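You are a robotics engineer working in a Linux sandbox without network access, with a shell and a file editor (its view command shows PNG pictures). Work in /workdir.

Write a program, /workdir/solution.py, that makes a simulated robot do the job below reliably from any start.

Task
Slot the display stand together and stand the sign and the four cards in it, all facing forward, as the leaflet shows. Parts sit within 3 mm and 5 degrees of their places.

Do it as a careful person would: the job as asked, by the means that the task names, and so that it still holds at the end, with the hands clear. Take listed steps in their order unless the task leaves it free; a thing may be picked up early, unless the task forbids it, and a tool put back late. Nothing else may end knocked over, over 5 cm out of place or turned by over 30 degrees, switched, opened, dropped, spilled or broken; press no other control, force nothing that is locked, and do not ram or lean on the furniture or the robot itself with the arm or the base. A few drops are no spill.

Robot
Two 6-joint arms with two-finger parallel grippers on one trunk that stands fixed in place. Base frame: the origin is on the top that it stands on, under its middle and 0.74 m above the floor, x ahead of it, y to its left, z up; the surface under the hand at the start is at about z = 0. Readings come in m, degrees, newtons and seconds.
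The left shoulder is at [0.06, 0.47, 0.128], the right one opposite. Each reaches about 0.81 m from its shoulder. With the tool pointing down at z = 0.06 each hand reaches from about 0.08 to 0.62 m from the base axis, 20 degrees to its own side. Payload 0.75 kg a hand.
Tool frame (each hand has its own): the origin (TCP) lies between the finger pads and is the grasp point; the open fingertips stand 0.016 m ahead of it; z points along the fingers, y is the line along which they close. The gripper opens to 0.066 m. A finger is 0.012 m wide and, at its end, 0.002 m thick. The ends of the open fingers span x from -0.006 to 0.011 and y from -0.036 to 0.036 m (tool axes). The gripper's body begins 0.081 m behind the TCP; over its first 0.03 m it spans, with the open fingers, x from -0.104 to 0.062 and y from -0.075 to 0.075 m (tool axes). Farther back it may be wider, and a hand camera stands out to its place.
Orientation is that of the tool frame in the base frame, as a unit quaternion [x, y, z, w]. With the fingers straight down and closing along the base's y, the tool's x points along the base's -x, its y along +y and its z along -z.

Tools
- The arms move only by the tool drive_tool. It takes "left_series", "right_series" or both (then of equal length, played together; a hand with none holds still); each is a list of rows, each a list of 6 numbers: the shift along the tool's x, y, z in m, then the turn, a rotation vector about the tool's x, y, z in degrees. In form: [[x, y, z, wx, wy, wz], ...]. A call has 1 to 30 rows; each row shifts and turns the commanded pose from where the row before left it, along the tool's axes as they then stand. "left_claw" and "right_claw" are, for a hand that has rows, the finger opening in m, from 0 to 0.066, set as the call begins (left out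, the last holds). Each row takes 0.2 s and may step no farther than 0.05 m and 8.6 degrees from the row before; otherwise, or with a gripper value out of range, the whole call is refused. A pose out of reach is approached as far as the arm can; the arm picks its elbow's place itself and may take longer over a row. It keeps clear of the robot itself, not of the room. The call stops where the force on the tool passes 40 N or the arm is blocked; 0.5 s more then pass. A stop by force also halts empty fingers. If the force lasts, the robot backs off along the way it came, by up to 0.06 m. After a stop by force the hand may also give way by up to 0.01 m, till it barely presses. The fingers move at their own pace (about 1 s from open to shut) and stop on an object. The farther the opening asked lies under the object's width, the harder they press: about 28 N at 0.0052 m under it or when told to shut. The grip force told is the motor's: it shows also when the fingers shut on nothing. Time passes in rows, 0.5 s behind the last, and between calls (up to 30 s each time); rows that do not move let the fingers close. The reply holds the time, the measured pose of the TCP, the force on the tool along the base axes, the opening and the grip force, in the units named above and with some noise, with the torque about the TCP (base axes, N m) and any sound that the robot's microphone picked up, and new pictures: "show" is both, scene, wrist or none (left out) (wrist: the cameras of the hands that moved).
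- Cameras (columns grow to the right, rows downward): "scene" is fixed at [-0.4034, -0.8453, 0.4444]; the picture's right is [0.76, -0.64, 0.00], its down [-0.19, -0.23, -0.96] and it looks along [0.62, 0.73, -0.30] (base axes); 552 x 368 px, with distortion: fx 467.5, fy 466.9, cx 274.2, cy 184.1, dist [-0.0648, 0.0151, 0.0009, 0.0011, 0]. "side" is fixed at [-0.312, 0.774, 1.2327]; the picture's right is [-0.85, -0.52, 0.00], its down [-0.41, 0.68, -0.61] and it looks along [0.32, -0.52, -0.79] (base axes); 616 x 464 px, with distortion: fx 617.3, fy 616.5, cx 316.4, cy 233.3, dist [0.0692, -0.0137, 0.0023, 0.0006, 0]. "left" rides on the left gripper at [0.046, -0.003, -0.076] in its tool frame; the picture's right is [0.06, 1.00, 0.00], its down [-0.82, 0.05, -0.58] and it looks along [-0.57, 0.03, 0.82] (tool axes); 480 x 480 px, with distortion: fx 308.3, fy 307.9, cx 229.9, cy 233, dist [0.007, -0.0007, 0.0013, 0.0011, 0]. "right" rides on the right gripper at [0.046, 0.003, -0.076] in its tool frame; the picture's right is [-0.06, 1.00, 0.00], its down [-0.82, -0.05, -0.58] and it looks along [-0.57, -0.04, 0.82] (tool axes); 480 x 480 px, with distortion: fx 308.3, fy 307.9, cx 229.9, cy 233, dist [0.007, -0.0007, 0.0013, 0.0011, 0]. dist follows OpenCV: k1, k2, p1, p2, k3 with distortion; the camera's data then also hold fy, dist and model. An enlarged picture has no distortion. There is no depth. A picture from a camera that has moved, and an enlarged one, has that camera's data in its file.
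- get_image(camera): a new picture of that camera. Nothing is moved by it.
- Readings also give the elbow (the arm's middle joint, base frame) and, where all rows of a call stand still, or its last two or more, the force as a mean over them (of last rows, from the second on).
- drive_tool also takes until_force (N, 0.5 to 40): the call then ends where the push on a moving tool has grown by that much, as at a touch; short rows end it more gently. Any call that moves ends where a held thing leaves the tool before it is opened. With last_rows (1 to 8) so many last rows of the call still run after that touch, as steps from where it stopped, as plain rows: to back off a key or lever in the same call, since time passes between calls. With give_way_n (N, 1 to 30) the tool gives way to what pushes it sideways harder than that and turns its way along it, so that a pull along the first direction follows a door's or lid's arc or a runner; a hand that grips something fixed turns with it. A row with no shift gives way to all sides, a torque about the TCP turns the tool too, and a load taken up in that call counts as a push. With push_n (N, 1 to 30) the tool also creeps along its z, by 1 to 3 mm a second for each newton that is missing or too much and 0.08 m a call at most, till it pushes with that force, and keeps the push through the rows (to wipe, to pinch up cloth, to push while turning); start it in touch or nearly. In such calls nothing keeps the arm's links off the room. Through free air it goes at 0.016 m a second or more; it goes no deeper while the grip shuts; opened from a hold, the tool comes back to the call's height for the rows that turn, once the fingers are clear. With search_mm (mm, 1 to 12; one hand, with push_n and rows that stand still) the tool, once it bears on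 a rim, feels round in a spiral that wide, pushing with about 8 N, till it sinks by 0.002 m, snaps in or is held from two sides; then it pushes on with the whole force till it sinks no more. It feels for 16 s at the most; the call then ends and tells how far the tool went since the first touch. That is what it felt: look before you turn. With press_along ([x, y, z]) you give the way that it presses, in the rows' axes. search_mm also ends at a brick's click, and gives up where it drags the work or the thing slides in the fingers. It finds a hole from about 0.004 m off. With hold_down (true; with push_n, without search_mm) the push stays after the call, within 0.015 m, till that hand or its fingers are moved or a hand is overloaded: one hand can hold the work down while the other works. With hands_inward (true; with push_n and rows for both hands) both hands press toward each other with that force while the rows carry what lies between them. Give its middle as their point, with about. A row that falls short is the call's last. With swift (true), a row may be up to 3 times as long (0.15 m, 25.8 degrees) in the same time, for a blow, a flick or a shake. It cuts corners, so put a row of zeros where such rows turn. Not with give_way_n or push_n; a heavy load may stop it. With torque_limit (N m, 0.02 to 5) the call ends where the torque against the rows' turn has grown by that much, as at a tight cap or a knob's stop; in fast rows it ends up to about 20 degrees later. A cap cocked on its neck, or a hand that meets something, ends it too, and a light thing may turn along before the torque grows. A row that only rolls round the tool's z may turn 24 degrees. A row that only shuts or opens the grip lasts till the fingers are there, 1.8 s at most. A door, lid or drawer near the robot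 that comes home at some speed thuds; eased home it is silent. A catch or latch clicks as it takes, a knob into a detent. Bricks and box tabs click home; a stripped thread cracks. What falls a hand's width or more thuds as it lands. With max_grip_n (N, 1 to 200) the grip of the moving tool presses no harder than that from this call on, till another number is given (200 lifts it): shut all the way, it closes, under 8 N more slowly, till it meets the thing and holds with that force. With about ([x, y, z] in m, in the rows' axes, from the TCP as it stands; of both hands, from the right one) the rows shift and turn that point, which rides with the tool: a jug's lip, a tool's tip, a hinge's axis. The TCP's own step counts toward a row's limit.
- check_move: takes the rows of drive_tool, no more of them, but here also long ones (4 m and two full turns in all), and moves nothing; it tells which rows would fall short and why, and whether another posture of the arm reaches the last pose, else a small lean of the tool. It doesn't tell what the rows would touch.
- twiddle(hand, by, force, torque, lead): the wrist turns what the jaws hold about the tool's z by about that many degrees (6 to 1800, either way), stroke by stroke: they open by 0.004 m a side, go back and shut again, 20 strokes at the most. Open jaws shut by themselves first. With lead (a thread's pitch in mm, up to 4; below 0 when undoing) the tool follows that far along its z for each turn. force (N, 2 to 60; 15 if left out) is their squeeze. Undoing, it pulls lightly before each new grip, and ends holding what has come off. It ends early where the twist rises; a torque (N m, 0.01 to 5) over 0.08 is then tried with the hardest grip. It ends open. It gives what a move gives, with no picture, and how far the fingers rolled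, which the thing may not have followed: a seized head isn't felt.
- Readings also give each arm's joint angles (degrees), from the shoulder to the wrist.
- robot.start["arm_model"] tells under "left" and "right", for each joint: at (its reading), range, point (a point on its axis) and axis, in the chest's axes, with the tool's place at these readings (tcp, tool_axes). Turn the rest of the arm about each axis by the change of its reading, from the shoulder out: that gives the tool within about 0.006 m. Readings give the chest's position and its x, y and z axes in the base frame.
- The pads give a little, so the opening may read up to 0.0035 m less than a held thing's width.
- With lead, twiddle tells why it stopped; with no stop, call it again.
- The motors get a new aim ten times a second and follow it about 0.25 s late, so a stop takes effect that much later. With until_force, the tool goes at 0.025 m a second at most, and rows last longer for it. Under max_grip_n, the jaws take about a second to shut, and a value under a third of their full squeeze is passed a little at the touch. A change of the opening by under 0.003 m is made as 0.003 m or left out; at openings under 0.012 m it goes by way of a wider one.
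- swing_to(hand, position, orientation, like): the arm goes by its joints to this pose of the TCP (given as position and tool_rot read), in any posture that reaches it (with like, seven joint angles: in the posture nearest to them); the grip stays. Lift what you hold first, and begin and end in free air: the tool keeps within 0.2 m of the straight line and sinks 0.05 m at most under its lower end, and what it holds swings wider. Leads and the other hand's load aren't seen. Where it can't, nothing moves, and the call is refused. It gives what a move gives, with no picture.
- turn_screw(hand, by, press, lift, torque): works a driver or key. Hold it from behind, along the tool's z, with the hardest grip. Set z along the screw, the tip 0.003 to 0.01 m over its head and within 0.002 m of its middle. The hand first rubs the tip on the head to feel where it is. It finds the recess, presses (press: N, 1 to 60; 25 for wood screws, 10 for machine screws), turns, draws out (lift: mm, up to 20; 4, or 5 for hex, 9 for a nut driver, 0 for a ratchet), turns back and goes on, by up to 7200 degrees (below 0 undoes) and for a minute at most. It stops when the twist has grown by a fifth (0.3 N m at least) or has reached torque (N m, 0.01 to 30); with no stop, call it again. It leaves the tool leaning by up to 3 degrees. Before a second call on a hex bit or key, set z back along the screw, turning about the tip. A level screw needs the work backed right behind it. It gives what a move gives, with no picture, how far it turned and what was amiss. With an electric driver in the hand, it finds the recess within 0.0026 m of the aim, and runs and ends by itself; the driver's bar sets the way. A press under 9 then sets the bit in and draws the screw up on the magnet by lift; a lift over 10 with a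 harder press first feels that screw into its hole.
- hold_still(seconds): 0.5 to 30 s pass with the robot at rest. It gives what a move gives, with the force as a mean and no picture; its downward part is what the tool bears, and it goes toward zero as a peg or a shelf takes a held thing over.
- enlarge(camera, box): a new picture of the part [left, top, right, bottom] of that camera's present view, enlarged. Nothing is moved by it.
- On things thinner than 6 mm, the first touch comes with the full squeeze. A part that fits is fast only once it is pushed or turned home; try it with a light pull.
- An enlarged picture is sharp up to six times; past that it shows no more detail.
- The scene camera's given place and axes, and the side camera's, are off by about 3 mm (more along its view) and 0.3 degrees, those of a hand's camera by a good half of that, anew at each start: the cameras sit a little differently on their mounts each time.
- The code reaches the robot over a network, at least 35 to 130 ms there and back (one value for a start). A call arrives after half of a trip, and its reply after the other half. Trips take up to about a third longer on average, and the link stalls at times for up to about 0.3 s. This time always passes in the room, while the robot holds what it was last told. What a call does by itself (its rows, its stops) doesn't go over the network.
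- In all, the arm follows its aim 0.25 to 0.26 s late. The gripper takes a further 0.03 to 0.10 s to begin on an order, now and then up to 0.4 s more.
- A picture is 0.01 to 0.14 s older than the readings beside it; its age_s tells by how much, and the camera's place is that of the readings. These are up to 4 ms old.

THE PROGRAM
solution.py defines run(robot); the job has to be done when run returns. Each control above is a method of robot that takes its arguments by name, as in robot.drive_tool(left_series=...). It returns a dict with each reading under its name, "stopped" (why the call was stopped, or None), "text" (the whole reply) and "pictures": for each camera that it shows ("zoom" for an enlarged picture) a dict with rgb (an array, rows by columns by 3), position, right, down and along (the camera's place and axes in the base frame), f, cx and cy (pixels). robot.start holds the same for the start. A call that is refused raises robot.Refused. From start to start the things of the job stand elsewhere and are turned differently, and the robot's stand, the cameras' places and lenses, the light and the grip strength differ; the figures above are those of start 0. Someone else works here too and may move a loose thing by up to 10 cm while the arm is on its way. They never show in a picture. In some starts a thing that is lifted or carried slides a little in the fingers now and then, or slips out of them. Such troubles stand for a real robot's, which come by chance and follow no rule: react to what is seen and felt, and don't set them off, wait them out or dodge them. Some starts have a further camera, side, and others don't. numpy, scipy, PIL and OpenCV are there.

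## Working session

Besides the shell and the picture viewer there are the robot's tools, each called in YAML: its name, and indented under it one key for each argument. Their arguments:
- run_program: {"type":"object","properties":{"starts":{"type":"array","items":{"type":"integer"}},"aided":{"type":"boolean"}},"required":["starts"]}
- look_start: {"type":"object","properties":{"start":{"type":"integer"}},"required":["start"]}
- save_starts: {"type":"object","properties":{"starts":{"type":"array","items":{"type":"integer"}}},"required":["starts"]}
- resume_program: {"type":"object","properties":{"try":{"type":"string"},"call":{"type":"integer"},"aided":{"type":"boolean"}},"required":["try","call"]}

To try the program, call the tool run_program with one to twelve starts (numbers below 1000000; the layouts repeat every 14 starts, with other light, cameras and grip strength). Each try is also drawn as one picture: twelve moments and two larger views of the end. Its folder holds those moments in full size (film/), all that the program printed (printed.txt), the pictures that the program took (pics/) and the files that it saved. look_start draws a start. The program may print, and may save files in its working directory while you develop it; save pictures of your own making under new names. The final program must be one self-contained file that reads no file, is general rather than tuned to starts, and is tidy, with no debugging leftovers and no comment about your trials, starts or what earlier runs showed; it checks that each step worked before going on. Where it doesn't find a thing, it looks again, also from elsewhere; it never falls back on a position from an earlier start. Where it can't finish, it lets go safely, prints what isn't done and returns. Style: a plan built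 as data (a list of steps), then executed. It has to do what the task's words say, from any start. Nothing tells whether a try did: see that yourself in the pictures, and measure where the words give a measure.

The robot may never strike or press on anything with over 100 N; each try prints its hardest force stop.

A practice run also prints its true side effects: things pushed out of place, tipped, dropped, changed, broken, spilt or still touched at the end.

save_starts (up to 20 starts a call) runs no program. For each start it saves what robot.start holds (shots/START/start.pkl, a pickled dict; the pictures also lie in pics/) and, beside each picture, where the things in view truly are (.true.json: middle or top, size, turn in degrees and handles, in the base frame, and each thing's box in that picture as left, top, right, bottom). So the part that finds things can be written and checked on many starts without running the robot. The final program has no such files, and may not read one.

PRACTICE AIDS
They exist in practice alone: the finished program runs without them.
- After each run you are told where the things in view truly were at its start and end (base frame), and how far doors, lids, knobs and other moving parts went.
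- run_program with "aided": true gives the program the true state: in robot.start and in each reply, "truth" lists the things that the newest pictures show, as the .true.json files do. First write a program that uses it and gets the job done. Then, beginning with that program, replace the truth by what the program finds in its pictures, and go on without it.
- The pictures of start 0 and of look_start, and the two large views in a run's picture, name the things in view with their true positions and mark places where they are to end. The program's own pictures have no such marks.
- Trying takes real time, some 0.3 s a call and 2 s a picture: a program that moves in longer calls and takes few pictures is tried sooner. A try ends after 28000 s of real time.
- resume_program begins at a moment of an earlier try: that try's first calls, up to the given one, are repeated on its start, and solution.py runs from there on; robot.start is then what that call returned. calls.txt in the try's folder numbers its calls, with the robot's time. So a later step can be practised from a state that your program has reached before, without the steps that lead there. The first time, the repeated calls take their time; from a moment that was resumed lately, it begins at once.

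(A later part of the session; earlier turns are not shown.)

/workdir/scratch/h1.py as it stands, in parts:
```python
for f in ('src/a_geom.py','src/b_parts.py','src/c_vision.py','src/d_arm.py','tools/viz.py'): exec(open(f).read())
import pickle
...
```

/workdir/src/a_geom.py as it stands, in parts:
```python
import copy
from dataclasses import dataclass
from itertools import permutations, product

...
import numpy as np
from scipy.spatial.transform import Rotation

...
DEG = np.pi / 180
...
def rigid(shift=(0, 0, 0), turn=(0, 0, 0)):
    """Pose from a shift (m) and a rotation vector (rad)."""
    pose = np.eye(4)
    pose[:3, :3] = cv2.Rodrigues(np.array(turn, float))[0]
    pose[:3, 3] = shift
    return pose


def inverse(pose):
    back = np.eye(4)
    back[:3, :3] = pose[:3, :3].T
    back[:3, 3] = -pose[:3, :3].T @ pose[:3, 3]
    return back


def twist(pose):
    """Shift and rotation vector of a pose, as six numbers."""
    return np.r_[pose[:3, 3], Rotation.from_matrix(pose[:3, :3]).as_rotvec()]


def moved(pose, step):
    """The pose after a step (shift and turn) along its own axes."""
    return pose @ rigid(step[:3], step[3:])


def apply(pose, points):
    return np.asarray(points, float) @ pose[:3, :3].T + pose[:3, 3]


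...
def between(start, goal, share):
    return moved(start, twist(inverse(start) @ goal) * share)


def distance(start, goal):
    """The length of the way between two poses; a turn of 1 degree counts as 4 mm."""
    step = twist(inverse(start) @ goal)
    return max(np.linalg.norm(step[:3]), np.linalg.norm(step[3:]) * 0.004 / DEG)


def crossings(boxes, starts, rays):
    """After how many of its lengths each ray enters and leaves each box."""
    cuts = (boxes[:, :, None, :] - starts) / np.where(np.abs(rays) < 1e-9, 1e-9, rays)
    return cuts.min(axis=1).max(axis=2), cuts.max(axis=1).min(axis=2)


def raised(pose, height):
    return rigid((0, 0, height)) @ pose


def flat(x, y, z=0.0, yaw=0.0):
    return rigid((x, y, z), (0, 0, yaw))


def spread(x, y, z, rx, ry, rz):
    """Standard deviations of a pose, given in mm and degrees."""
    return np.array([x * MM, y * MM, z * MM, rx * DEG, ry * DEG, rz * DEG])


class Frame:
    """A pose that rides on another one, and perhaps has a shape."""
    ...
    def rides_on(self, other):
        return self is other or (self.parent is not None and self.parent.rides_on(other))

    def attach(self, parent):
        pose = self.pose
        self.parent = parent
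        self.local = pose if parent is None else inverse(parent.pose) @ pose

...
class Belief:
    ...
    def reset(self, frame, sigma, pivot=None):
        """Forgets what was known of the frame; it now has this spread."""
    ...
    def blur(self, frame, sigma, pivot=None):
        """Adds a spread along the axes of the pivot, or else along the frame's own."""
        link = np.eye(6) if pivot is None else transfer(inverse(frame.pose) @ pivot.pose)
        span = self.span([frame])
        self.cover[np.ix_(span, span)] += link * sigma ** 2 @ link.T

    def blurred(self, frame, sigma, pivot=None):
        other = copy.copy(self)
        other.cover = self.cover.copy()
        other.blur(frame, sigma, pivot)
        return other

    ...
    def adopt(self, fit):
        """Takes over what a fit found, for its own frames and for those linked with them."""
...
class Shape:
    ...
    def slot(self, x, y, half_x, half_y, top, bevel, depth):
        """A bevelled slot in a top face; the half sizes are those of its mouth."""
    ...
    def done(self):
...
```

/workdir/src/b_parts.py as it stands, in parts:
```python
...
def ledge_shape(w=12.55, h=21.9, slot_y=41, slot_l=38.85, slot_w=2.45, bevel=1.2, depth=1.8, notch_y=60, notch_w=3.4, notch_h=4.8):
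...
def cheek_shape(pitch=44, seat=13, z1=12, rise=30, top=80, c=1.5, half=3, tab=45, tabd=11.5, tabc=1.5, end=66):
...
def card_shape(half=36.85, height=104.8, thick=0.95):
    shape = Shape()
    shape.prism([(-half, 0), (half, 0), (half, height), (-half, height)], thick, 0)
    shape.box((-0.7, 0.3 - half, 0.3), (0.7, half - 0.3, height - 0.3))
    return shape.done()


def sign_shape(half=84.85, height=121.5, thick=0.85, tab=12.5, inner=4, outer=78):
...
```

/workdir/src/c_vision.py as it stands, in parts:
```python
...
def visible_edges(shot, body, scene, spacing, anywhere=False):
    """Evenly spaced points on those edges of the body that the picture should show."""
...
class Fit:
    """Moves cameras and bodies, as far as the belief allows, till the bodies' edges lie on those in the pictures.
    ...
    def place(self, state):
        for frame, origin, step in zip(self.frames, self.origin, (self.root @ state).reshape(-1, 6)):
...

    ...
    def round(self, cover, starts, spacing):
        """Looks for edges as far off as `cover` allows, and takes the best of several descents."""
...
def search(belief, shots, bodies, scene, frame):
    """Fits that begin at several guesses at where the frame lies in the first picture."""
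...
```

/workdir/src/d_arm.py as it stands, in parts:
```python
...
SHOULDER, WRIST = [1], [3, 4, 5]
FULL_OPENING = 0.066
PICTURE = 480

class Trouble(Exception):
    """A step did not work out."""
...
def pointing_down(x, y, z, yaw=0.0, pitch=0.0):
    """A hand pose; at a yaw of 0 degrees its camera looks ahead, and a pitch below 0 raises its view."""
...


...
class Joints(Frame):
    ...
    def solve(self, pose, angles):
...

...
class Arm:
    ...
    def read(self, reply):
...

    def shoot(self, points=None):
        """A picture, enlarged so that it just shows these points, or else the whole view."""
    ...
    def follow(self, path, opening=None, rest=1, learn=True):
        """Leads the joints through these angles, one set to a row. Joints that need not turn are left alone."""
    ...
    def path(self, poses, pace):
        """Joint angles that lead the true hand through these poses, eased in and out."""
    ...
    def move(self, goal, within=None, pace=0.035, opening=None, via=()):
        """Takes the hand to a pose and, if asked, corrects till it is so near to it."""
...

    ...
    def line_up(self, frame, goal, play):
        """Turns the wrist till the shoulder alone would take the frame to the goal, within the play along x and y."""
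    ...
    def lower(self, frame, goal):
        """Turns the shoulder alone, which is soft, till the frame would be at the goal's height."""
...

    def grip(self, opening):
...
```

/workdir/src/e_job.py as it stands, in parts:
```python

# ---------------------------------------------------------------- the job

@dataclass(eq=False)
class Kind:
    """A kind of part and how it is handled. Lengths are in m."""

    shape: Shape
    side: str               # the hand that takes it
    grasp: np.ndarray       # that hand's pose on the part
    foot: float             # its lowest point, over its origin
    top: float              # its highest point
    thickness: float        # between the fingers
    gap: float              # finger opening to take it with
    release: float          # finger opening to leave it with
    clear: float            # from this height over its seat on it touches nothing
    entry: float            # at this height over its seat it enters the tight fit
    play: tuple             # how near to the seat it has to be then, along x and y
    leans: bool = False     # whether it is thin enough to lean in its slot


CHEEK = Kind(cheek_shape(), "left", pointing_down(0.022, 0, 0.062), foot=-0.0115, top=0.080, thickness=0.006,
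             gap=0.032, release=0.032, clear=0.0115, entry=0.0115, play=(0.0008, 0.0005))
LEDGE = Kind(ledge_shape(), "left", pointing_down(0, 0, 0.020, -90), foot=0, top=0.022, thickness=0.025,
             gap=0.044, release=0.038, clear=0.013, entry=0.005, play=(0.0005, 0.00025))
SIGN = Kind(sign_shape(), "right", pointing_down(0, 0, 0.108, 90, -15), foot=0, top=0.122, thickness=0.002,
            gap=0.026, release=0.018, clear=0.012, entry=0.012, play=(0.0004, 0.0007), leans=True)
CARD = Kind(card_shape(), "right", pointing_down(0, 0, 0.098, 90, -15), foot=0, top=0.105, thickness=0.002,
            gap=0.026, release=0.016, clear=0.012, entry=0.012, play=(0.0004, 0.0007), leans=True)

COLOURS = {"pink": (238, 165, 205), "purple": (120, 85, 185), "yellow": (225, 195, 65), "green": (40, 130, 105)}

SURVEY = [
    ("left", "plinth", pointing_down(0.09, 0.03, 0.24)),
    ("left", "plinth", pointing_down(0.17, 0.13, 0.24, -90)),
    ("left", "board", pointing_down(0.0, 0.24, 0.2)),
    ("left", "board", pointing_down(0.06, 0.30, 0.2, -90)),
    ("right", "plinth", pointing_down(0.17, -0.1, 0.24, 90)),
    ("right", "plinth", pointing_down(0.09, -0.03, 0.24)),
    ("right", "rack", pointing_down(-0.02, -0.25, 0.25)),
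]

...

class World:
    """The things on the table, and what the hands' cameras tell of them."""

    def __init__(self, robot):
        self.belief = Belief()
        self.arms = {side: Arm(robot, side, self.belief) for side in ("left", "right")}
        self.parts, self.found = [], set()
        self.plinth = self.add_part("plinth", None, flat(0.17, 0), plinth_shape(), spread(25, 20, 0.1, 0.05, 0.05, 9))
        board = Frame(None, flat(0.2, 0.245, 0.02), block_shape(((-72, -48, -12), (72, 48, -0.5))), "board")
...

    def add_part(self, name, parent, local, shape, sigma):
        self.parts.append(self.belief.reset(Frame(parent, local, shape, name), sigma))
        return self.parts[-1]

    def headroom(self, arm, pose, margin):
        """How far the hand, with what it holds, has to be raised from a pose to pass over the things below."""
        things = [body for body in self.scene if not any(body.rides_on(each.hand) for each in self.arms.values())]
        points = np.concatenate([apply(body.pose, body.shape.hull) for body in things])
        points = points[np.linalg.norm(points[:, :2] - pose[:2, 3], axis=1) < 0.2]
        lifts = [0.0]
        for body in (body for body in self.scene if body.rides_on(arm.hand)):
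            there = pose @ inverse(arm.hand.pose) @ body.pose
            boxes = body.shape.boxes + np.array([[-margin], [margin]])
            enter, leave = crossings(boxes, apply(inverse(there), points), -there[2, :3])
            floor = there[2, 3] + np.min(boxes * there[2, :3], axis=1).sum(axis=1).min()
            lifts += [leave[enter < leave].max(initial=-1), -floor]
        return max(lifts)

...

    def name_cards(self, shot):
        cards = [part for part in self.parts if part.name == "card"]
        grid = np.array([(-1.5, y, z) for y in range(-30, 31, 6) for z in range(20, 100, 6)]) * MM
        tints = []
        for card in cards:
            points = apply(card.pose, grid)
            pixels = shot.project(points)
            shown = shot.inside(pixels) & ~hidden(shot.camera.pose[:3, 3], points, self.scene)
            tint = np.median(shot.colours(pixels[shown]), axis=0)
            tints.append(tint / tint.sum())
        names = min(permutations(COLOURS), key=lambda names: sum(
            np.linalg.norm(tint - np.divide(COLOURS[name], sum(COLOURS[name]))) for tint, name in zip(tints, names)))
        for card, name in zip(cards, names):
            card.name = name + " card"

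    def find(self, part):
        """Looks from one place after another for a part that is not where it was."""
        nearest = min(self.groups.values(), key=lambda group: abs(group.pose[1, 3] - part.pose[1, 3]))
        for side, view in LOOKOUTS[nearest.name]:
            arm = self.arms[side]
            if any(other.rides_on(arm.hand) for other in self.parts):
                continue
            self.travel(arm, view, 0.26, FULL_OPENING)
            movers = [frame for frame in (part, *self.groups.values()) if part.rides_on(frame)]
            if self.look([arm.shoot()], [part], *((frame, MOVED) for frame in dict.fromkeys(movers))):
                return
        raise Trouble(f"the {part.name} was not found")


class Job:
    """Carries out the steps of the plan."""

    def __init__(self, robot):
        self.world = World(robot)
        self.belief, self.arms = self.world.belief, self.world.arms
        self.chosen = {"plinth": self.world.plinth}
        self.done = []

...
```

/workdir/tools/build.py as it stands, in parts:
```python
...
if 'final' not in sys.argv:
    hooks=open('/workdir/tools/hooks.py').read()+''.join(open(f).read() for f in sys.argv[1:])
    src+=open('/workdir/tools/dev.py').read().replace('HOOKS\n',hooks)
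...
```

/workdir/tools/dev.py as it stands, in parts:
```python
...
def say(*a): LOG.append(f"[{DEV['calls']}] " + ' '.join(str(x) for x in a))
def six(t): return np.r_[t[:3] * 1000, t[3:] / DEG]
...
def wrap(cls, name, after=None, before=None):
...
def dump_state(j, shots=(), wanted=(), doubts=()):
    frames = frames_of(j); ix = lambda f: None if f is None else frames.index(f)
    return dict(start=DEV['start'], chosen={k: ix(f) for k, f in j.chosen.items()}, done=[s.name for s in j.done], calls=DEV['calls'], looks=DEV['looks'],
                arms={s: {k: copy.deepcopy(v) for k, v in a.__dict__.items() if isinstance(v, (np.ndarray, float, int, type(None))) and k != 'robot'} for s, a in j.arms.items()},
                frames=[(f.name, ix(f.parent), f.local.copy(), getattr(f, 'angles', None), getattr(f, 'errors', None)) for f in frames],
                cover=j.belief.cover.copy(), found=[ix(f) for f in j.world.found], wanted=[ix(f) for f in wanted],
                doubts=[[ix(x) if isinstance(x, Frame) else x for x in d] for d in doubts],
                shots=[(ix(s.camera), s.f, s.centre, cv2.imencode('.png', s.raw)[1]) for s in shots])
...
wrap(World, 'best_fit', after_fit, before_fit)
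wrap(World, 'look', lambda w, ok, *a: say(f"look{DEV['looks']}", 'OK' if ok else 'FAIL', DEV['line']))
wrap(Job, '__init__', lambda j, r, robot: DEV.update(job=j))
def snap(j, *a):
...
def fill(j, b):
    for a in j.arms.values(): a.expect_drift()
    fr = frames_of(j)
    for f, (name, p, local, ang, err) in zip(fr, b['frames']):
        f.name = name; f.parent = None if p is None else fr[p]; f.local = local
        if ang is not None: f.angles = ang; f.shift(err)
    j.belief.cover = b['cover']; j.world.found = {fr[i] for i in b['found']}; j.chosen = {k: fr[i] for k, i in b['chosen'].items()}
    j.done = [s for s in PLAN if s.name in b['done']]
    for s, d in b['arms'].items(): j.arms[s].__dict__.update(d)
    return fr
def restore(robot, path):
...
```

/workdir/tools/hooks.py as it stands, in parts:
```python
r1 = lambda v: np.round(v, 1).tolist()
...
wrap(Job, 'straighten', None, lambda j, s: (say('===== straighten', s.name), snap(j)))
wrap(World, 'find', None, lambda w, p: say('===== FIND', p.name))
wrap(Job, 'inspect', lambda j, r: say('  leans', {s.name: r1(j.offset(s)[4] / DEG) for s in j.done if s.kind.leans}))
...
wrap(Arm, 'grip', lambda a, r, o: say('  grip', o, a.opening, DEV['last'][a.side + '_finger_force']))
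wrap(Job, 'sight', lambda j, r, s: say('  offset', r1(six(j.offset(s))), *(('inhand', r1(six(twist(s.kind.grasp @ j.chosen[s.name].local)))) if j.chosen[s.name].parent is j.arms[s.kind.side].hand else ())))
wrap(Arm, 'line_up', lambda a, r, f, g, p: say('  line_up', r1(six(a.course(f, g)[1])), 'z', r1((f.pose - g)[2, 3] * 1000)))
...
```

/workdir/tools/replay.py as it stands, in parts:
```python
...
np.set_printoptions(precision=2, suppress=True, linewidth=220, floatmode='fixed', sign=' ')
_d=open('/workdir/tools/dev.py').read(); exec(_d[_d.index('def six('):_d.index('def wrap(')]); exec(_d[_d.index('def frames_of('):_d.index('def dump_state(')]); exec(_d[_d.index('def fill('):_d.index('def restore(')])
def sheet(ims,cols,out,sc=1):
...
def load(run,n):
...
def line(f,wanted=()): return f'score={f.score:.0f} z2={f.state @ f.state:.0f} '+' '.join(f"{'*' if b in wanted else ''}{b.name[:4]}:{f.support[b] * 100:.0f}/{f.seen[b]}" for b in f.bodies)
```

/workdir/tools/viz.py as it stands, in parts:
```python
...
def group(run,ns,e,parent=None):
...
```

```bash
cd /workdir && cat > scratch/t3.py <<'E'
exec(open('/workdir/tools/replay.py').read())
j,shots,wanted,doubts=load('runs/019_start33',40); arm=j.arms['left']; print('board',j.world.groups['board'].pose[:3,3])
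lim=np.array([[-175,175],[-104,70],[2,178],[-175,175],[-105,126],[-175,175]])
a0=np.array([-50,-10,90,0,85,0])*DEG
for yaw in (-40,-52,-65,-78,-90):
  for tilt in (-57,57):
    a=a0.copy()
    for t in np.linspace(0,1,12):
        pose=flat(0.2,0.25,0.04,(yaw+90)*DEG)@rigid(turn=(0,t*tilt*DEG,0))@pointing_down(0,0,0.009,-90)
        a=arm.joints.solve(pose,arm.joints.solve(pose,a))
    print(yaw,tilt,(a/DEG).round(0),'wrist',apply(pose,[0,0,-0.2]).round(3))
E
python3 scratch/t3.py
```

```text
board [ 0.21  0.23  0.02]
-40 -57 [-1174.00   -44.00   263.00  -936.00   448.00    64.00] wrist [ 0.09  0.12  0.15]
-40 57 [ -4841.00  -3398.00    139.00  17378.00   2392.00 -20993.00] wrist [ 0.31  0.38  0.15]
-52 -57 [ 15570.00   -342.00    485.00  49998.00  10162.00 -47818.00] wrist [ 0.06  0.14  0.15]
-52 57 [-1778.00   493.00  -109.00  -977.00   492.00 -2458.00] wrist [ 0.34  0.36  0.15]
-65 -57 [ -8906.00    374.00    133.00  -6169.00  -2804.00 -12540.00] wrist [ 0.04  0.18  0.15]
-65 57 [ -8614.00    130.00    258.00  -4932.00  -3103.00 -13622.00] wrist [ 0.36  0.32  0.15]
-78 -57 [ -983.00    10.00   140.00  -417.00   430.00 -1020.00] wrist [ 0.03  0.21  0.15]
-78 57 [-1049.00    22.00   118.00  -325.00   449.00 -1144.00] wrist [ 0.37  0.29  0.15]
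-90 -57 [-1341.00     5.00   148.00  -966.00  1015.00 -1200.00] wrist [ 0.03  0.25  0.15]
-90 57 [-1405.00    25.00   112.00  -871.00   986.00 -1327.00] wrist [ 0.38  0.25  0.15]
```

```bash
cd /workdir && grep -n "front ledge" -A8 runs/014_start14/log.txt | cut -c1-220; cat > scratch/t3.py <<'E'
exec(open('/workdir/tools/replay.py').read())
j,shots,wanted,doubts=load('runs/019_start38',20); arm=j.arms['left']; print('board',j.world.groups['board'].pose[:3,3], arm.joints.angles/DEG, arm.joints.axes)
for yaw in (-40,-52,-65,-78,-90):
  for tilt in (-57,57):
    a=arm.joints.angles.copy(); p0=arm.hand.pose
    goal=flat(0.2,0.25,0.04,(yaw+90)*DEG)@rigid(turn=(0,tilt*DEG,0))@pointing_down(0,0,0.009,-90)
    for t in np.linspace(0,1,30):
        pose=between(p0,goal,t)
        a=arm.joints.solve(pose,a)
    print(yaw,tilt,(a/DEG).round(0),'wrist',apply(pose,[0,0,-0.2]).round(3))
print(j.arms['left'].robot.start['arm_model']['left']['range'])
E
python3 scratch/t3.py
```

```text
80:[114] ===== front ledge
81-[116]   move left [99.0, 227.7, 66.2] err [-1.1, -1.8, 0.6, -0.0, 0.1, 0.7]
82-[117] look22 OK 1.7s z2=42 WIDE plin:77/58 chee:58/21 chee:66/54 *ledg:54/194 ledg:80/118 mv [24.6, 0.8, 0.7, 0.1, 0.1, 1.4]
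83-[118]   move left [123.6, 231.0, 54.3] err [-0.5, -1.6, -0.1, 0.2, 0.3, -0.3]
84-[119] STOPPED stopped in row 6 (left hand): the force on the tool passed its limit at 42 N (the readings are from after the stop); the commanded pose is now the measured one
85-[119] Traceback (most recent call last):
86-  File "solution.py", line 1222, in run
87-    try: plain_run(Spy(robot))
88-         ~~~~~~~~~^^^^^^^^^^^^
board [ 0.21  0.24  0.02] [ 69.30 -14.82 138.89  -1.28  57.64 -19.99] [[ 0.00  0.00 -1.00]
 [ 0.83  0.55  0.00]
 [ 0.83  0.55  0.00]
 [-0.49  0.74 -0.46]
 [ 0.83  0.55 -0.00]
 [ 0.01 -0.01  1.00]]
-40 -57 [ 86.00  21.00 119.00 -36.00  88.00  64.00] wrist [ 0.09  0.12  0.15]
-40 57 [ 19.00  11.00 139.00  55.00  72.00 -60.00] wrist [ 0.31  0.38  0.15]
-52 -57 [ 90.00  18.00 125.00 -42.00  82.00  62.00] wrist [ 0.06  0.14  0.15]
-52 57 [ 22.00  15.00 132.00  48.00  77.00 -61.00] wrist [ 0.34  0.36  0.15]
-65 -57 [ 94.00  14.00 133.00 -49.00  76.00  60.00] wrist [ 0.04  0.18  0.15]
-65 57 [ 26.00  19.00 124.00  41.00  83.00 -62.00] wrist [ 0.36  0.32  0.15]
-78 -57 [ 97.00  10.00 140.00 -57.00  70.00  60.00] wrist [ 0.03  0.21  0.15]
-78 57 [ 31.00  22.00 118.00  35.00  89.00 -64.00] wrist [ 0.37  0.29  0.15]
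-90 -57 [ 99.00   5.00 148.00 -66.00  65.00  60.00] wrist [ 0.03  0.25  0.15]
-90 57 [ 35.00  25.00 112.00  29.00  94.00 -67.00] wrist [ 0.38  0.25  0.15]
[[-175.0, 175.0], [-104.0, 70.0], [0.0, 0.0], [2.0, 178.0], [-175.0, 175.0], [-105.0, 126.0], [-175.0, 175.0]]
```

```bash
cd /workdir && python3 - <<'E'
import re
s=open('src/e_job.py').read()
i_world=s.index('class World:'); i_job=s.index('class Job:')
plan='''

# ---------------------------------------------------------------- the plan

@dataclass(eq=False)
class Kind:
    """A kind of part and how it is handled. Lengths are in m."""

    shape: Shape
    side: str               # the hand that takes it
    grasps: list            # that hand's poses on the part, the best one first
    foot: float             # its lowest point, over its origin
    top: float              # its highest point
    thickness: tuple        # what the opening may read while it is gripped
    gap: float              # finger opening to take it with
    release: float          # finger opening to leave it with
    clear: float            # from this height over its seat on it touches nothing
    entry: float            # at this height over its seat it enters the tight fit
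    play: tuple             # how near to the seat it has to be then, along x and y
    leans: bool = False     # whether it is a plate, thin enough to lean in its slot


CHEEK = Kind(cheek_shape(), "left", [pointing_down(0.022, 0, 0.062)], foot=-0.0115, top=0.080, thickness=(0.003, 0.009),
             gap=0.032, release=0.032, clear=0.0115, entry=0.0115, play=(0.0008, 0.0005))
LEDGE = Kind(ledge_shape(), "left", [pointing_down(0, y, z, -90) for z in (0.020, 0.025, 0.029) for y in (0, 0.033, -0.033)],
             foot=0, top=0.022, thickness=(0.019, 0.028), gap=0.042, release=0.038, clear=0.013, entry=0.005, play=(0.0005, 0.00025))
SIGN = Kind(sign_shape(), "right", [pointing_down(0, 0, 0.108, 90, -15)], foot=0, top=0.122, thickness=(-0.001, 0.004),
            gap=0.026, release=0.018, clear=0.012, entry=0.012, play=(0.0004, 0.0007), leans=True)
CARD = Kind(card_shape(), "right", [pointing_down(0, 0, 0.098, 90, -15)], foot=0, top=0.105, thickness=(-0.001, 0.004),
            gap=0.026, release=0.016, clear=0.012, entry=0.012, play=(0.0004, 0.0007), leans=True)


@dataclass(eq=False)
class Step:
    """Puts the named part on its seat, which is given in the host's axes."""

    name: str
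    kind: Kind
    host: str
    seat: tuple


PLAN = [
    Step("right cheek", CHEEK, "plinth", (0, -0.060, 0.020)),
    Step("left cheek", CHEEK, "plinth", (0, 0.060, 0.020)),
    Step("front ledge", LEDGE, "plinth", (-0.044, 0, 0.027)),
    Step("middle ledge", LEDGE, "plinth", (0, 0, 0.057)),
    Step("top ledge", LEDGE, "plinth", (0.044, 0, 0.087)),
    Step("sign", SIGN, "top ledge", (0, 0, 0.010)),
    Step("purple card", CARD, "middle ledge", (0, 0.041, 0.010)),
    Step("yellow card", CARD, "middle ledge", (0, -0.041, 0.010)),
    Step("green card", CARD, "front ledge", (0, 0.041, 0.010)),
    Step("pink card", CARD, "front ledge", (0, -0.041, 0.010)),
]

COLOURS = {"pink": (238, 165, 205), "purple": (120, 85, 185), "yellow": (225, 195, 65), "green": (40, 130, 105)}

SURVEY = [
    ("plinth", "left", pointing_down(0.09, 0.03, 0.24)),
    ("plinth", "left", pointing_down(0.17, 0.13, 0.24, -90)),
    ("board", "left", pointing_down(0.0, 0.24, 0.2)),
    ("board", "left", pointing_down(0.06, 0.30, 0.2, -90)),
    ("plinth", "right", pointing_down(0.17, -0.1, 0.24, 90)),
    ("plinth", "right", pointing_down(0.09, -0.03, 0.24)),
    ("rack", "right", pointing_down(-0.02, -0.25, 0.25)),
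]

LOOKOUTS = {
    "plinth": [("left", pointing_down(0.17, 0.20, 0.26, -90)), ("right", pointing_down(0.17, -0.20, 0.26, 90)),
               ("left", pointing_down(0.05, 0.15, 0.28, -45)), ("right", pointing_down(0.05, -0.15, 0.28, 45))],
    "board": [("left", pointing_down(0.06, 0.33, 0.26, -90)), ("left", pointing_down(0.0, 0.24, 0.26)),
              ("left", pointing_down(0.2, 0.34, 0.26, -90))],
    "rack": [("right", pointing_down(-0.02, -0.25, 0.27)), ("right", pointing_down(0.04, -0.36, 0.27, 60))],
}
'''
open('src/e_plan.py','w').write(plan)
world='''

# ---------------------------------------------------------------- the table

NUDGED = spread(4, 4, 0.1, 0.1, 0.1, 3)
MOVED = spread(50, 50, 0.1, 0.1, 0.1, 18)
TUMBLED = spread(55, 55, 10, 3, 3, 14)
SLID = spread(3, 0.1, 7, 0.1, 4, 0.1)
SKEWED = spread(15, 0.5, 8, 1, 8, 1)
TIPPED = spread(4, 1, 2, 1, 10, 1)


def rolled(angle):
    """A ledge's pose after a turn about its length."""
    return flat(0, 0, LEDGE.top / 2) @ rigid(turn=(0, angle, 0)) @ flat(0, 0, -LEDGE.top / 2)


''' + s[i_world:s.index('    def headroom(')] + '''    def obstacles(self, *apart):
        """Points all over the things that no hand holds."""
        hands = [arm.hand for arm in self.arms.values()]
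        things = [body for body in self.scene if body not in apart and not any(map(body.rides_on, hands))]
        return np.concatenate([apply(body.pose, body.shape.hull) for body in things])

    # ------------------------------------------------------------ getting about

    def headroom(self, arm, pose, margin):
        """How far the hand, with what it holds, has to be raised from a pose to pass over the things below."""
        points = self.obstacles()
        points = points[np.linalg.norm(points[:, :2] - pose[:2, 3], axis=1) < 0.2]
        lifts = [0.0]
        for body in (body for body in self.scene if body.rides_on(arm.hand)):
            there = pose @ inverse(arm.hand.pose) @ body.pose
            boxes = body.shape.boxes + np.array([[-margin], [margin]])
            enter, leave = crossings(boxes, apply(inverse(there), points), -there[2, :3])
            floor = there[2, 3] + np.min(boxes * there[2, :3], axis=1).sum(axis=1).min()
            lifts += [leave[enter < leave].max(initial=-1), -floor]
        return max(lifts)

    def travel(self, arm, goal, height=0.0):
        """Takes a hand to a pose: at this height at least, and else as low as the things on the way allow."""
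        start = arm.hand.pose
        poses = [between(start, goal, share) for share in np.linspace(0, 1, int(distance(start, goal) / 0.012) + 2)]
        places = np.array([pose[:3, 3] for pose in poses])
        lifts = np.array([self.headroom(arm, raised(pose, -0.008), 0.010) for pose in poses])
        gaps = np.linalg.norm(places[:, None, :2] - places[:, :2], axis=2)
        levels = np.maximum(np.max(places[:, 2] + lifts - gaps, axis=1), height)
        levels = np.minimum(np.maximum.accumulate(levels), np.maximum.accumulate(levels[::-1])[::-1])
        arm.move(goal, via=[raised(pose, level - pose[2, 3]) for pose, level in zip(poses, levels)])

    def view_from(self, arm, pose, height=0.2):
        """Takes an empty hand to a pose, and only there opens its fingers out of the camera's way."""
        self.travel(arm, pose, height)
        if arm.opening < FULL_OPENING - 0.005:
            arm.grip(FULL_OPENING)

    # ------------------------------------------------------------ looking

    def in_view(self, shots, part):
        return sum(len(visible_edges(shot, part, self.scene, 12)["index"]) for shot in shots)

    def mistaken(self, fit, part, mover):
        """Whether a fit has put the part where another one of its kind is known to be."""
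        core = np.linspace(*part.shape.boxes[0], 11)[2:-2]
        twins = [other for other in self.found if other.shape is part.shape and other is not part and not other.rides_on(mover)]
        return any(cdist(apply(fit.poses[part], core), apply(twin.pose, core)).min() < 0.015 for twin in twins)

    def best_fit(self, shots, wanted, doubts):
        """Fits the wanted parts and the steady ones around them; then again for each frame that may have moved."""
        steady = [part for part in self.found if part.shape not in (SIGN.shape, CARD.shape) or not part.rides_on(self.plinth)]
        bodies = [part for part in self.parts if part in wanted or part in steady and self.in_view(shots, part) > 8]
        best = Fit(self.belief, shots, bodies, self.scene).run(24)
        bar = best.score + 5
        for frame, *doubt in doubts:
            for fit in search(self.belief.blurred(frame, *doubt), shots, bodies, self.scene, frame):
                if fit.score > bar and not any(self.mistaken(fit, part, frame) for part in wanted):
                    best, bar = fit, fit.score
        return best

    def look(self, shots, wanted, *doubts, spare=0):
        """Brings the belief up to date, if the pictures show the wanted parts, or all but a spare few."""
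        if not wanted:
            return False
        fit = self.best_fit(shots, wanted, doubts)
        shown = [part for part in wanted if fit.support[part] >= 0.42 and fit.seen[part] >= 12]
        if len(shown) < len(wanted) - spare:
            return False
        self.belief.adopt(fit)
        self.found.update(shown)
        return True

    def hunt(self, shots, ledge, near):
        """Tries a ledge on each of its faces and in all directions about a pose, and leaves it where it fits best."""
        x, y = near[:2, 3]
        points = self.obstacles(ledge)
        floor = points[np.linalg.norm(points[:, :2] - (x, y), axis=1) < 0.03, 2].max(initial=0)
        lays = product((0.01, floor) if floor > 0.035 else (0.01,), range(-75, 90, 30), range(0, 360, 90))
        fits = []
        for pose in (near, *(flat(x, y, z, yaw * DEG) @ rolled(roll * DEG) for z, yaw, roll in lays)):
            self.put(ledge, None, pose, TUMBLED, Frame(None, flat(*pose[:3, 3])))
            fits += [fit for fit in search(self.belief, shots, [ledge], self.scene, ledge) if not self.mistaken(fit, ledge, ledge)]
        best = max(fits, key=lambda fit: fit.score, default=None)
        self.put(ledge, None, best.poses[ledge] if best else near, spread(3, 3, 3, 1.5, 1.5, 1.5))

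    def find(self, thing, *views):
        """Looks for a part or a group of parts, from these views and then from others, till one shows it."""
        parent, local, near = thing.parent, thing.local, thing.pose
        nearest = min(self.groups.values(), key=lambda group: abs(group.pose[1, 3] - near[1, 3]))
        for side, view in (*views, *LOOKOUTS[nearest.name]):
            arm = self.arms[side]
            if any(part.rides_on(arm.hand) for part in self.parts):
                continue
            self.view_from(arm, view)
            shots = [arm.shoot()]
            if thing.shape is LEDGE.shape:
                self.hunt(shots, thing, near)
            wanted = [part for part in self.parts if part is thing or part.rides_on(thing) and self.in_view(shots, part) > 20]
            doubts = [(group, MOVED) for group in self.groups.values() if thing.rides_on(group)]
            if thing.shape in (CHEEK.shape, SIGN.shape, CARD.shape):
                doubts.append((thing, TIPPED))
            if self.look(shots, wanted, (thing, NUDGED)) or self.look(shots, wanted, *doubts, spare=len(wanted) // 3):
                return shots
            thing.parent, thing.local = parent, local
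        raise Trouble(f"the {thing.name} was not found")

    def survey(self):
        """Finds all parts from several sides, which also tells how the arms' readings are off."""
        for name, *view in SURVEY:
            shots = self.find(self.groups[name], view)
        self.name_cards(shots[0])

''' + s[s.index('    def name_cards('):s.index('    def find(')].rstrip()+'\n'
world=world.replace('''    def add_part(self, name, parent, local, shape, sigma):
        self.parts.append(self.belief.reset(Frame(parent, local, shape, name), sigma))
        return self.parts[-1]
''','''    def add_part(self, name, parent, local, shape, sigma):
        self.parts.append(self.belief.reset(Frame(parent, local, shape, name), sigma))
        return self.parts[-1]

    def put(self, part, parent, local, sigma, pivot=None):
        """Believes the part to be in another place from now on."""
        part.parent, part.local = parent, local
        self.belief.reset(part, sigma, pivot)
''')
open('src/f_world.py','w').write(world)
job='''

# ---------------------------------------------------------------- the job

ATTEMPTS = 9
QUARTER, TOPPLE = 90 * DEG, 58 * DEG
PINCH, LOOSE, FORK = 0.004, 0.0065, 0.018
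FULL_LEAN, PROPPED = 4.8 * DEG, 2 * DEG


class Job:
    """Carries out the steps of the plan."""

    def __init__(self, robot):
        self.world = World(robot)
        self.belief, self.arms = self.world.belief, self.world.arms
        self.chosen = {"plinth": self.world.plinth}
        self.done, self.unseen, self.home = [], [], None

    def cast(self, step):
        """The step's part and the arm that handles it."""
        return self.chosen[step.name], self.arms[step.kind.side]

    def holds(self, step):
        part, arm = self.cast(step)
        return part.rides_on(arm.hand)

    def seat(self, step, height=0.0):
        return self.chosen[step.host].pose @ rigid(step.seat) @ flat(0, 0, height)

    def offset(self, step):
        return twist(inverse(self.seat(step)) @ self.chosen[step.name].pose)

    def in_place(self, step):
        offset = self.offset(step)
        return offset[2] < 0.002 and np.linalg.norm(offset[:2]) < 0.003 and abs(offset[3]) < 2 * DEG

    def lean(self, step):
        return self.offset(step)[4]

    def upright(self, step):
        return not step.kind.leans or abs(self.lean(step)) * step.kind.top / 2 < 0.0017

    def roll(self, step):
        """The turn about its length, in whole quarters, that a ledge lies in."""
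        up = self.chosen[step.name].pose[2]
        return round(np.arctan2(-up[0], up[2]) / QUARTER) * QUARTER if step.kind is LEDGE else 0

    # ------------------------------------------------------------ looking at the stand

    def watch(self, side):
        """Puts a hand where its camera sees the front of the stand from the side."""
        x, y = self.world.plinth.pose[:2, 3]
        view = (pointing_down(max(x - 0.19, -0.03), y + 0.19, 0.2, -44, -20) if side == "left"
                else pointing_down(max(x - 0.11, 0.04), y - 0.21, 0.2, 60, -12))
        arm = self.arms[side]
        if np.linalg.norm((arm.hand.pose - view)[:3, 3]) > 0.025:
            self.world.view_from(arm, view)
        return arm

    def sight(self, step):
        """Measures, with both hands' cameras, how the step's part lies to its seat."""
        world, (part, arm) = self.world, self.cast(step)
        watcher = self.watch(OTHER[arm.side])
        outline = part.shape.points[::10]
        shots = [watcher.shoot(np.r_[apply(part.pose, outline), apply(self.seat(step), outline)]), arm.shoot()]
        self.belief.blur(world.plinth, spread(0.4, 0.4, 0, 0, 0, 0.2))
        self.belief.blur(part, spread(0.3, 0.3, 0.3, 0.3, 0.3, 0.3))
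        stand = [self.chosen[name] for name in ("plinth", *(done.name for done in self.done if not done.kind.leans))]
        wanted = [part, max(stand, key=lambda member: world.in_view(shots, member))]
        slight, large = ([(part, SLID, arm.hand)], (part, SKEWED, arm.hand)) if self.holds(step) else ([], (part, TIPPED))
        if not world.look(shots, wanted, *slight) and not world.look(shots, wanted, large, (world.plinth, NUDGED)):
            raise Trouble(f"the {step.name} or the stand is not where it should be")

    # ------------------------------------------------------------ taking

    def take(self, step):
        """Looks at the part from close by, grips it where the fingers have room, and lifts it a little."""
        world, kind, (part, arm) = self.world, step.kind, self.cast(step)
        grasps = [rolled(-self.roll(step)) @ grasp for grasp in kind.grasps]
        above, expected = kind.top + 0.036 - kind.grasps[0][2, 3], part.pose
        world.view_from(arm, raised(part.pose @ grasps[0], above), kind.top + 0.08)
        self.belief.blur(part, spread(0.5, 0.5, 0.1, 0.1, 0.1, 0.3))
        seen = world.look([arm.shoot()], [part], (part, NUDGED))
        if not seen or kind is LEDGE and np.linalg.norm((part.pose - expected)[:3, 3]) > 0.008:
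            raise Trouble(f"the {step.name} is not where it was")
        self.home = part.parent, part.local
        arm.move(raised(part.pose @ grasps[0], above - 0.006), opening=kind.gap)
        grasp = min(grasps, key=lambda grasp: world.headroom(arm, part.pose @ grasp, -0.001))
        arm.move(raised(part.pose @ grasp, kind.top + 0.024 - kind.grasps[0][2, 3]), 0.0025)
        arm.move(part.pose @ grasp, 0.0015, pace=0.01)
        arm.grip(0)
        if not kind.thickness[0] < arm.opening < kind.thickness[1]:
            raise Trouble(f"the {step.name} was not gripped")
        part.attach(arm.hand)
        held, closing = twist(grasp @ part.local), np.abs(grasp[:3, 1])
        world.put(part, arm.hand, inverse(grasp) @ rigid(held[:3] * (1 - closing), held[3:] * closing),
                  spread(2, 0.6, 2, 0.6, 1.5, 0.7), arm.hand)
        arm.move(raised(arm.hand.pose, 0.025), pace=0.008)

    def turn_over(self, step):
        """Lets a ledge that is not upright topple onto its next face, on the block that the cheeks stood in."""
        world, (part, arm), roll = self.world, self.cast(step), self.roll(step)
        way = -1 if roll == QUARTER else 1
        spot = flat(*world.groups["board"].pose[:3, 3], 25 * DEG)
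        pose = spot @ rolled(roll + way * TOPPLE) @ inverse(part.local)
        world.travel(arm, raised(pose, world.headroom(arm, pose, 0.005)))
        arm.grip(step.kind.release)
        world.put(part, None, spot @ rolled(roll + way * QUARTER), NUDGED)
        arm.move(arm.hand.pose @ flat(0, 0, -0.05), pace=0.008)

    # ------------------------------------------------------------ fitting

    def lead(self, step, height):
        """The part's pose on its way in. A card leads with its inner corner, which cannot tip the ledge."""
        outward = np.sign(step.seat[1]) if step.kind.leans else 0
        return self.seat(step, height) @ rigid((0, -0.0006 * outward, 0), (2 * DEG * outward, 0, 0))

    def over(self, step, height, ahead=0.0, aside=0.0):
        """The hand's pose that holds the part so far over, in front of and beside its seat."""
        return self.lead(step, height) @ flat(-ahead, aside) @ inverse(self.chosen[step.name].local)

    def carry(self, step):
        kind, arm = step.kind, self.arms[step.kind.side]
        self.watch(OTHER[arm.side])
        self.world.travel(arm, self.over(step, kind.clear + 0.023, 0.012, 0.006 if arm.side == "left" else -0.006))
        self.sight(step)

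    def enter(self, step):
        """Leads the part's foot into its fit and tells whether it went in."""
        kind, (part, arm) = step.kind, self.cast(step)
        foot = Frame(part, flat(0, 0, kind.foot))
        mouth = kind.foot + kind.entry
        arm.move(self.over(step, kind.clear + 0.011, 0.001), 0.002)
        arm.move(self.over(step, kind.entry + 0.006), pace=0.004)
        self.sight(step)
        for press in (0.003, 0.004, 0.005, 0.006, 0.007, 0.008):
            arm.line_up(foot, self.lead(step, mouth), kind.play)
            arm.lower(foot, self.lead(step, mouth - press))
            if self.offset(step)[2] < kind.entry - 0.003:
                arm.follow(arm.path([self.over(step, -0.002)], 0.003), learn=False)
                break
        self.sight(step)
        return self.offset(step)[2] < 0.55 * kind.entry

    def settle(self, step):
        """The part is no longer held: it lies about on its seat."""
        sigma = spread(0.5, 0.8, 1.5, 0.7, 2.5 if step.kind.leans else 1, 0.4)
        self.world.put(self.chosen[step.name], self.chosen[step.host], rigid(step.seat), sigma)

    def withdraw(self, step):
        """Opens the fingers a little and lifts them off the part."""
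        kind, arm = step.kind, self.arms[step.kind.side]
        if kind.leans and arm.opening < PINCH:
            arm.grip(LOOSE)
        if arm.opening < kind.release - 0.003:
            arm.grip(kind.release)
        arm.move(raised(arm.hand.pose, kind.top + 0.04 - kind.grasps[0][2, 3]), pace=0.012)

    def fit(self, step):
        self.carry(step)
        if not any(self.enter(step) for _ in range(4)):
            raise Trouble(f"the {step.name} does not go in")
        self.settle(step)
        self.withdraw(step)
        self.sight(step)
        if not self.in_place(step):
            raise Trouble(f"the {step.name} does not sit in its place")

    # ------------------------------------------------------------ one step, with its mishaps

    def lose(self, step):
        """The part has left the fingers. A ledge may lie anywhere below; another part can only be used if it fell into a slot."""
        part = self.chosen[step.name]
        if step.kind is LEDGE:
            self.world.put(part, None, part.pose, TUMBLED)
        elif np.linalg.norm(self.offset(step)[:2]) < 0.03:
            self.settle(step)
        else:
            self.world.put(part, *self.home, spread(1.5, 1.5, 1.5, 1, 2, 1))

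    def recover(self, step):
        """Backs off and looks anew: for the stand if the part is in the hand, else for the part."""
        part, arm = self.cast(step)
        if self.holds(step):
            arm.move(raised(arm.hand.pose, 0.03), pace=0.008)
            self.world.find(self.world.plinth)
        else:
            self.withdraw(step)
            self.world.find(part)

    def put_back(self, step):
        """Sets a held part down where it was taken, and lets go."""
        part, arm = self.cast(step)
        if self.holds(step):
            with suppress(Trouble):
                pose = Frame(*self.home).pose @ inverse(part.local)
                self.world.travel(arm, raised(pose, 0.025))
                arm.move(raised(pose, 0.016), 0.001)
                arm.move(pose, pace=0.004)
            part.attach(None)
        self.withdraw(step)

    def do(self, step):
        self.chosen[step.name] = next(part for part in self.world.parts
                                      if step.name.endswith(part.name) and part not in self.chosen.values())
        for attempt in range(ATTEMPTS):
            try:
                if attempt:
                    self.recover(step)
                if not self.holds(step):
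                    self.take(step)
                if self.roll(step):
                    self.turn_over(step)
                    continue
                self.fit(step)
                self.done.append(step)
                return
            except Trouble as trouble:
                print(f"{step.name}, attempt {attempt + 1}: {trouble}")
                if isinstance(trouble, Slipped):
                    self.lose(step)
        self.put_back(step)
        raise Trouble(f"the {step.name} could not be fitted")

    # ------------------------------------------------------------ finishing

    def inspect(self):
        """Looks at the plates in the stand from both sides."""
        points = np.concatenate([apply(part.pose, part.shape.points[::10]) for part in self.chosen.values()])
        shots = [self.watch(side).shoot(points) for side in self.arms]
        self.belief.blur(self.world.plinth, spread(1, 1, 0, 0, 0, 0.5))
        self.unseen = []
        for step in self.done:
            if step.kind.leans:
                part = self.chosen[step.name]
                self.belief.blur(part, spread(0.3, 0.3, 0.1, 0.1, 3, 0.2))
                if not self.world.look(shots, [part], (part, TIPPED)):
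                    self.unseen.append(step)

    def straighten(self, step):
        """Tips a leaning plate upright with one finger.

        At full lean its foot lies against the slot's other wall, and that wall then keeps it from falling on.
        """
        kind, arm = step.kind, self.arms[step.kind.side]
        way, lever, free = np.sign(self.lean(step)), kind.top - 0.008, FORK / 2 - 0.001

        def fork(lean, aside=0.0, height=0.004):
            grasp = kind.grasps[0]
            return self.seat(step) @ flat(way * (lean * lever + aside), 0, kind.top + height - grasp[2, 3]) @ grasp

        arm.grip(FORK)
        self.world.travel(arm, fork(abs(self.lean(step)), height=0.036), 0.2)
        self.sight(step)
        arm.move(fork(way * self.lean(step), height=0.024), 0.0015)
        arm.move(fork(way * self.lean(step)), pace=0.006)
        if way * self.lean(step) < FULL_LEAN - DEG:
            arm.move(fork(FULL_LEAN, 0.002), pace=0.003, opening=LOOSE)
        arm.move(fork(PROPPED, -free), pace=0.002, opening=FORK)
        for _ in range(3):
            self.settle(step)
            self.sight(step)
            short = way * self.lean(step)
            if short < 0.4 * DEG or arm.opening < LOOSE:
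                break
            arm.grip(max(arm.opening - 2 * short * lever, PINCH))
        arm.grip(FORK)
        arm.move(raised(arm.hand.pose, 0.035), pace=0.008)

    def finish(self):
        """Straightens leaning plates, the front ones first, till a look finds all of them upright."""
        for _ in range(16):
            self.inspect()
            leaning = [step for step in self.done if step not in self.unseen and not self.upright(step)]
            if not leaning:
                return
            try:
                self.straighten(leaning[-1])
            except Trouble as trouble:
                print(f"{leaning[-1].name}, straightening: {trouble}")
                self.withdraw(leaning[-1])
        self.inspect()

    def undone(self):
        return [step.name for step in PLAN
                if step not in self.done or step in self.unseen or not (self.in_place(step) and self.upright(step))]


def run(robot):
    job = Job(robot)
    try:
        job.world.survey()
        for step in PLAN:
            job.do(step)
        job.finish()
    except (Trouble, robot.Refused) as trouble:
        print(f"Stopped: {trouble}")
    undone = job.undone()
    print("Not done: " + ", ".join(undone) if undone else "The stand is together, with the sign and the four cards in it.")
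'''
open('src/g_job.py','w').write(job)
import os; os.remove('src/e_job.py')
a=open('src/a_geom.py').read()
a=a.replace('import copy\n','import copy\nfrom contextlib import suppress\n').replace('from scipy.spatial.transform','from scipy.spatial.distance import cdist\nfrom scipy.spatial.transform')
open('src/a_geom.py','w').write(a)
d=open('src/d_arm.py').read()
d=d.replace('FULL_OPENING = 0.066\n','OTHER = {"left": "right", "right": "left"}\nFULL_OPENING = 0.066\n')
open('src/d_arm.py','w').write(d)
h=open('tools/hooks.py').read()
h=h.replace("wrap(World, 'find', None, lambda w, p: say('===== FIND', p.name))","wrap(World, 'find', None, lambda w, p, *v: v or say('===== FIND', p.name))\nwrap(Job, 'recover', None, lambda j, s: (say('===== recover'), snap(j)))\nwrap(Job, 'turn_over', None, lambda j, s: (say('===== turn', j.roll(s) / DEG), snap(j)))\nwrap(World, 'hunt', lambda w, r, s, l, n: say('  hunt', r1(six(twist(l.pose))), f'{time.process_time() - DEV[\"t0\"]:.0f}s'), lambda w, *a: DEV.update(t0=time.process_time()))\nplain_print = print\ndef print(*a): say('NOTE', *a); plain_print(*a)")
h=h.replace('s.kind.grasp @','s.kind.grasps[0] @')
open('tools/hooks.py','w').write(h)
v=open('tools/dev.py').read()
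v=v.replace("lambda w, ok, *a: say(","lambda w, ok, *a, **k: say(")
v=v.replace("calls=DEV['calls'], looks=DEV['looks'],\n","calls=DEV['calls'], looks=DEV['looks'], home=j.home and (ix(j.home[0]), j.home[1]),\n")
v=v.replace("    j.done = [s for s in PLAN if s.name in b['done']]\n","    j.done = [s for s in PLAN if s.name in b['done']]\n    if b.get('home'): j.home = (None if b['home'][0] is None else fr[b['home'][0]], b['home'][1])\n")
open('tools/dev.py','w').write(v)
E
python3 tools/build.py && cat > scratch/t4.py <<'E'
exec(open('/workdir/tools/replay.py').read())
for run,n in [('runs/019_start31',66),('runs/019_start31',67),('runs/019_start41',70),('runs/019_start40',64),('runs/019_start36',68)]:
    j,shots,wanted,doubts=load(run,n); w=j.world; t=time.time()
    f=w.best_fit(shots,wanted,[(wanted[0],TIPPED)]); step=[s for s in PLAN if j.chosen[s.name] is wanted[0]][0]
    f.place(f.state); print(run,n,step.name,line(f,wanted),six(j.offset(step)),f.belief is w.belief,round(time.time()-t,1))
j,shots,wanted,doubts=load('runs/019_start38',19); w=j.world; t=time.time(); l=wanted[0]
w.hunt(shots,l,l.pose); print(six(twist(l.pose)),time.time()-t)
E
python3 scratch/t4.py
```

```text
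runs/019_start31 66 sign score=177 z2=4 plin:64/166 chee:71/54 chee:63/48 ledg:71/157 ledg:78/67 ledg:47/56 *sign:47/157 [ 0.33 -0.59 -0.45  0.09 -4.91  0.16] True 1.2
runs/019_start31 67 purple card score=189 z2=2 plin:63/168 chee:70/54 chee:61/49 ledg:72/156 ledg:79/66 ledg:49/58 *purp:64/93 [ 0.42  0.08 -0.05 -0.11  0.20 -0.06] True 1.1
runs/019_start41 70 yellow card score=203 z2=2 plin:65/165 chee:70/54 chee:65/52 ledg:76/154 ledg:77/70 ledg:70/60 *yell:48/78 [-0.09 -0.83 -0.15  0.11  1.05  0.02] True 1.8
runs/019_start40 64 pink card score=165 z2=3 plin:69/154 chee:68/59 chee:59/47 ledg:65/153 ledg:71/71 ledg:56/65 *pink:50/93 [-0.02  0.88  0.17  0.00 -0.23  0.25] True 1.1
runs/019_start36 68 yellow card score=179 z2=4 plin:69/163 chee:61/58 chee:58/55 ledg:72/157 ledg:69/70 ledg:62/62 *yell:51/82 [-0.68  0.22 -0.26  0.27  0.20  0.23] True 1.1
[139.45 257.23  10.52  -0.18   0.32   1.91] 14.674842834472656
```

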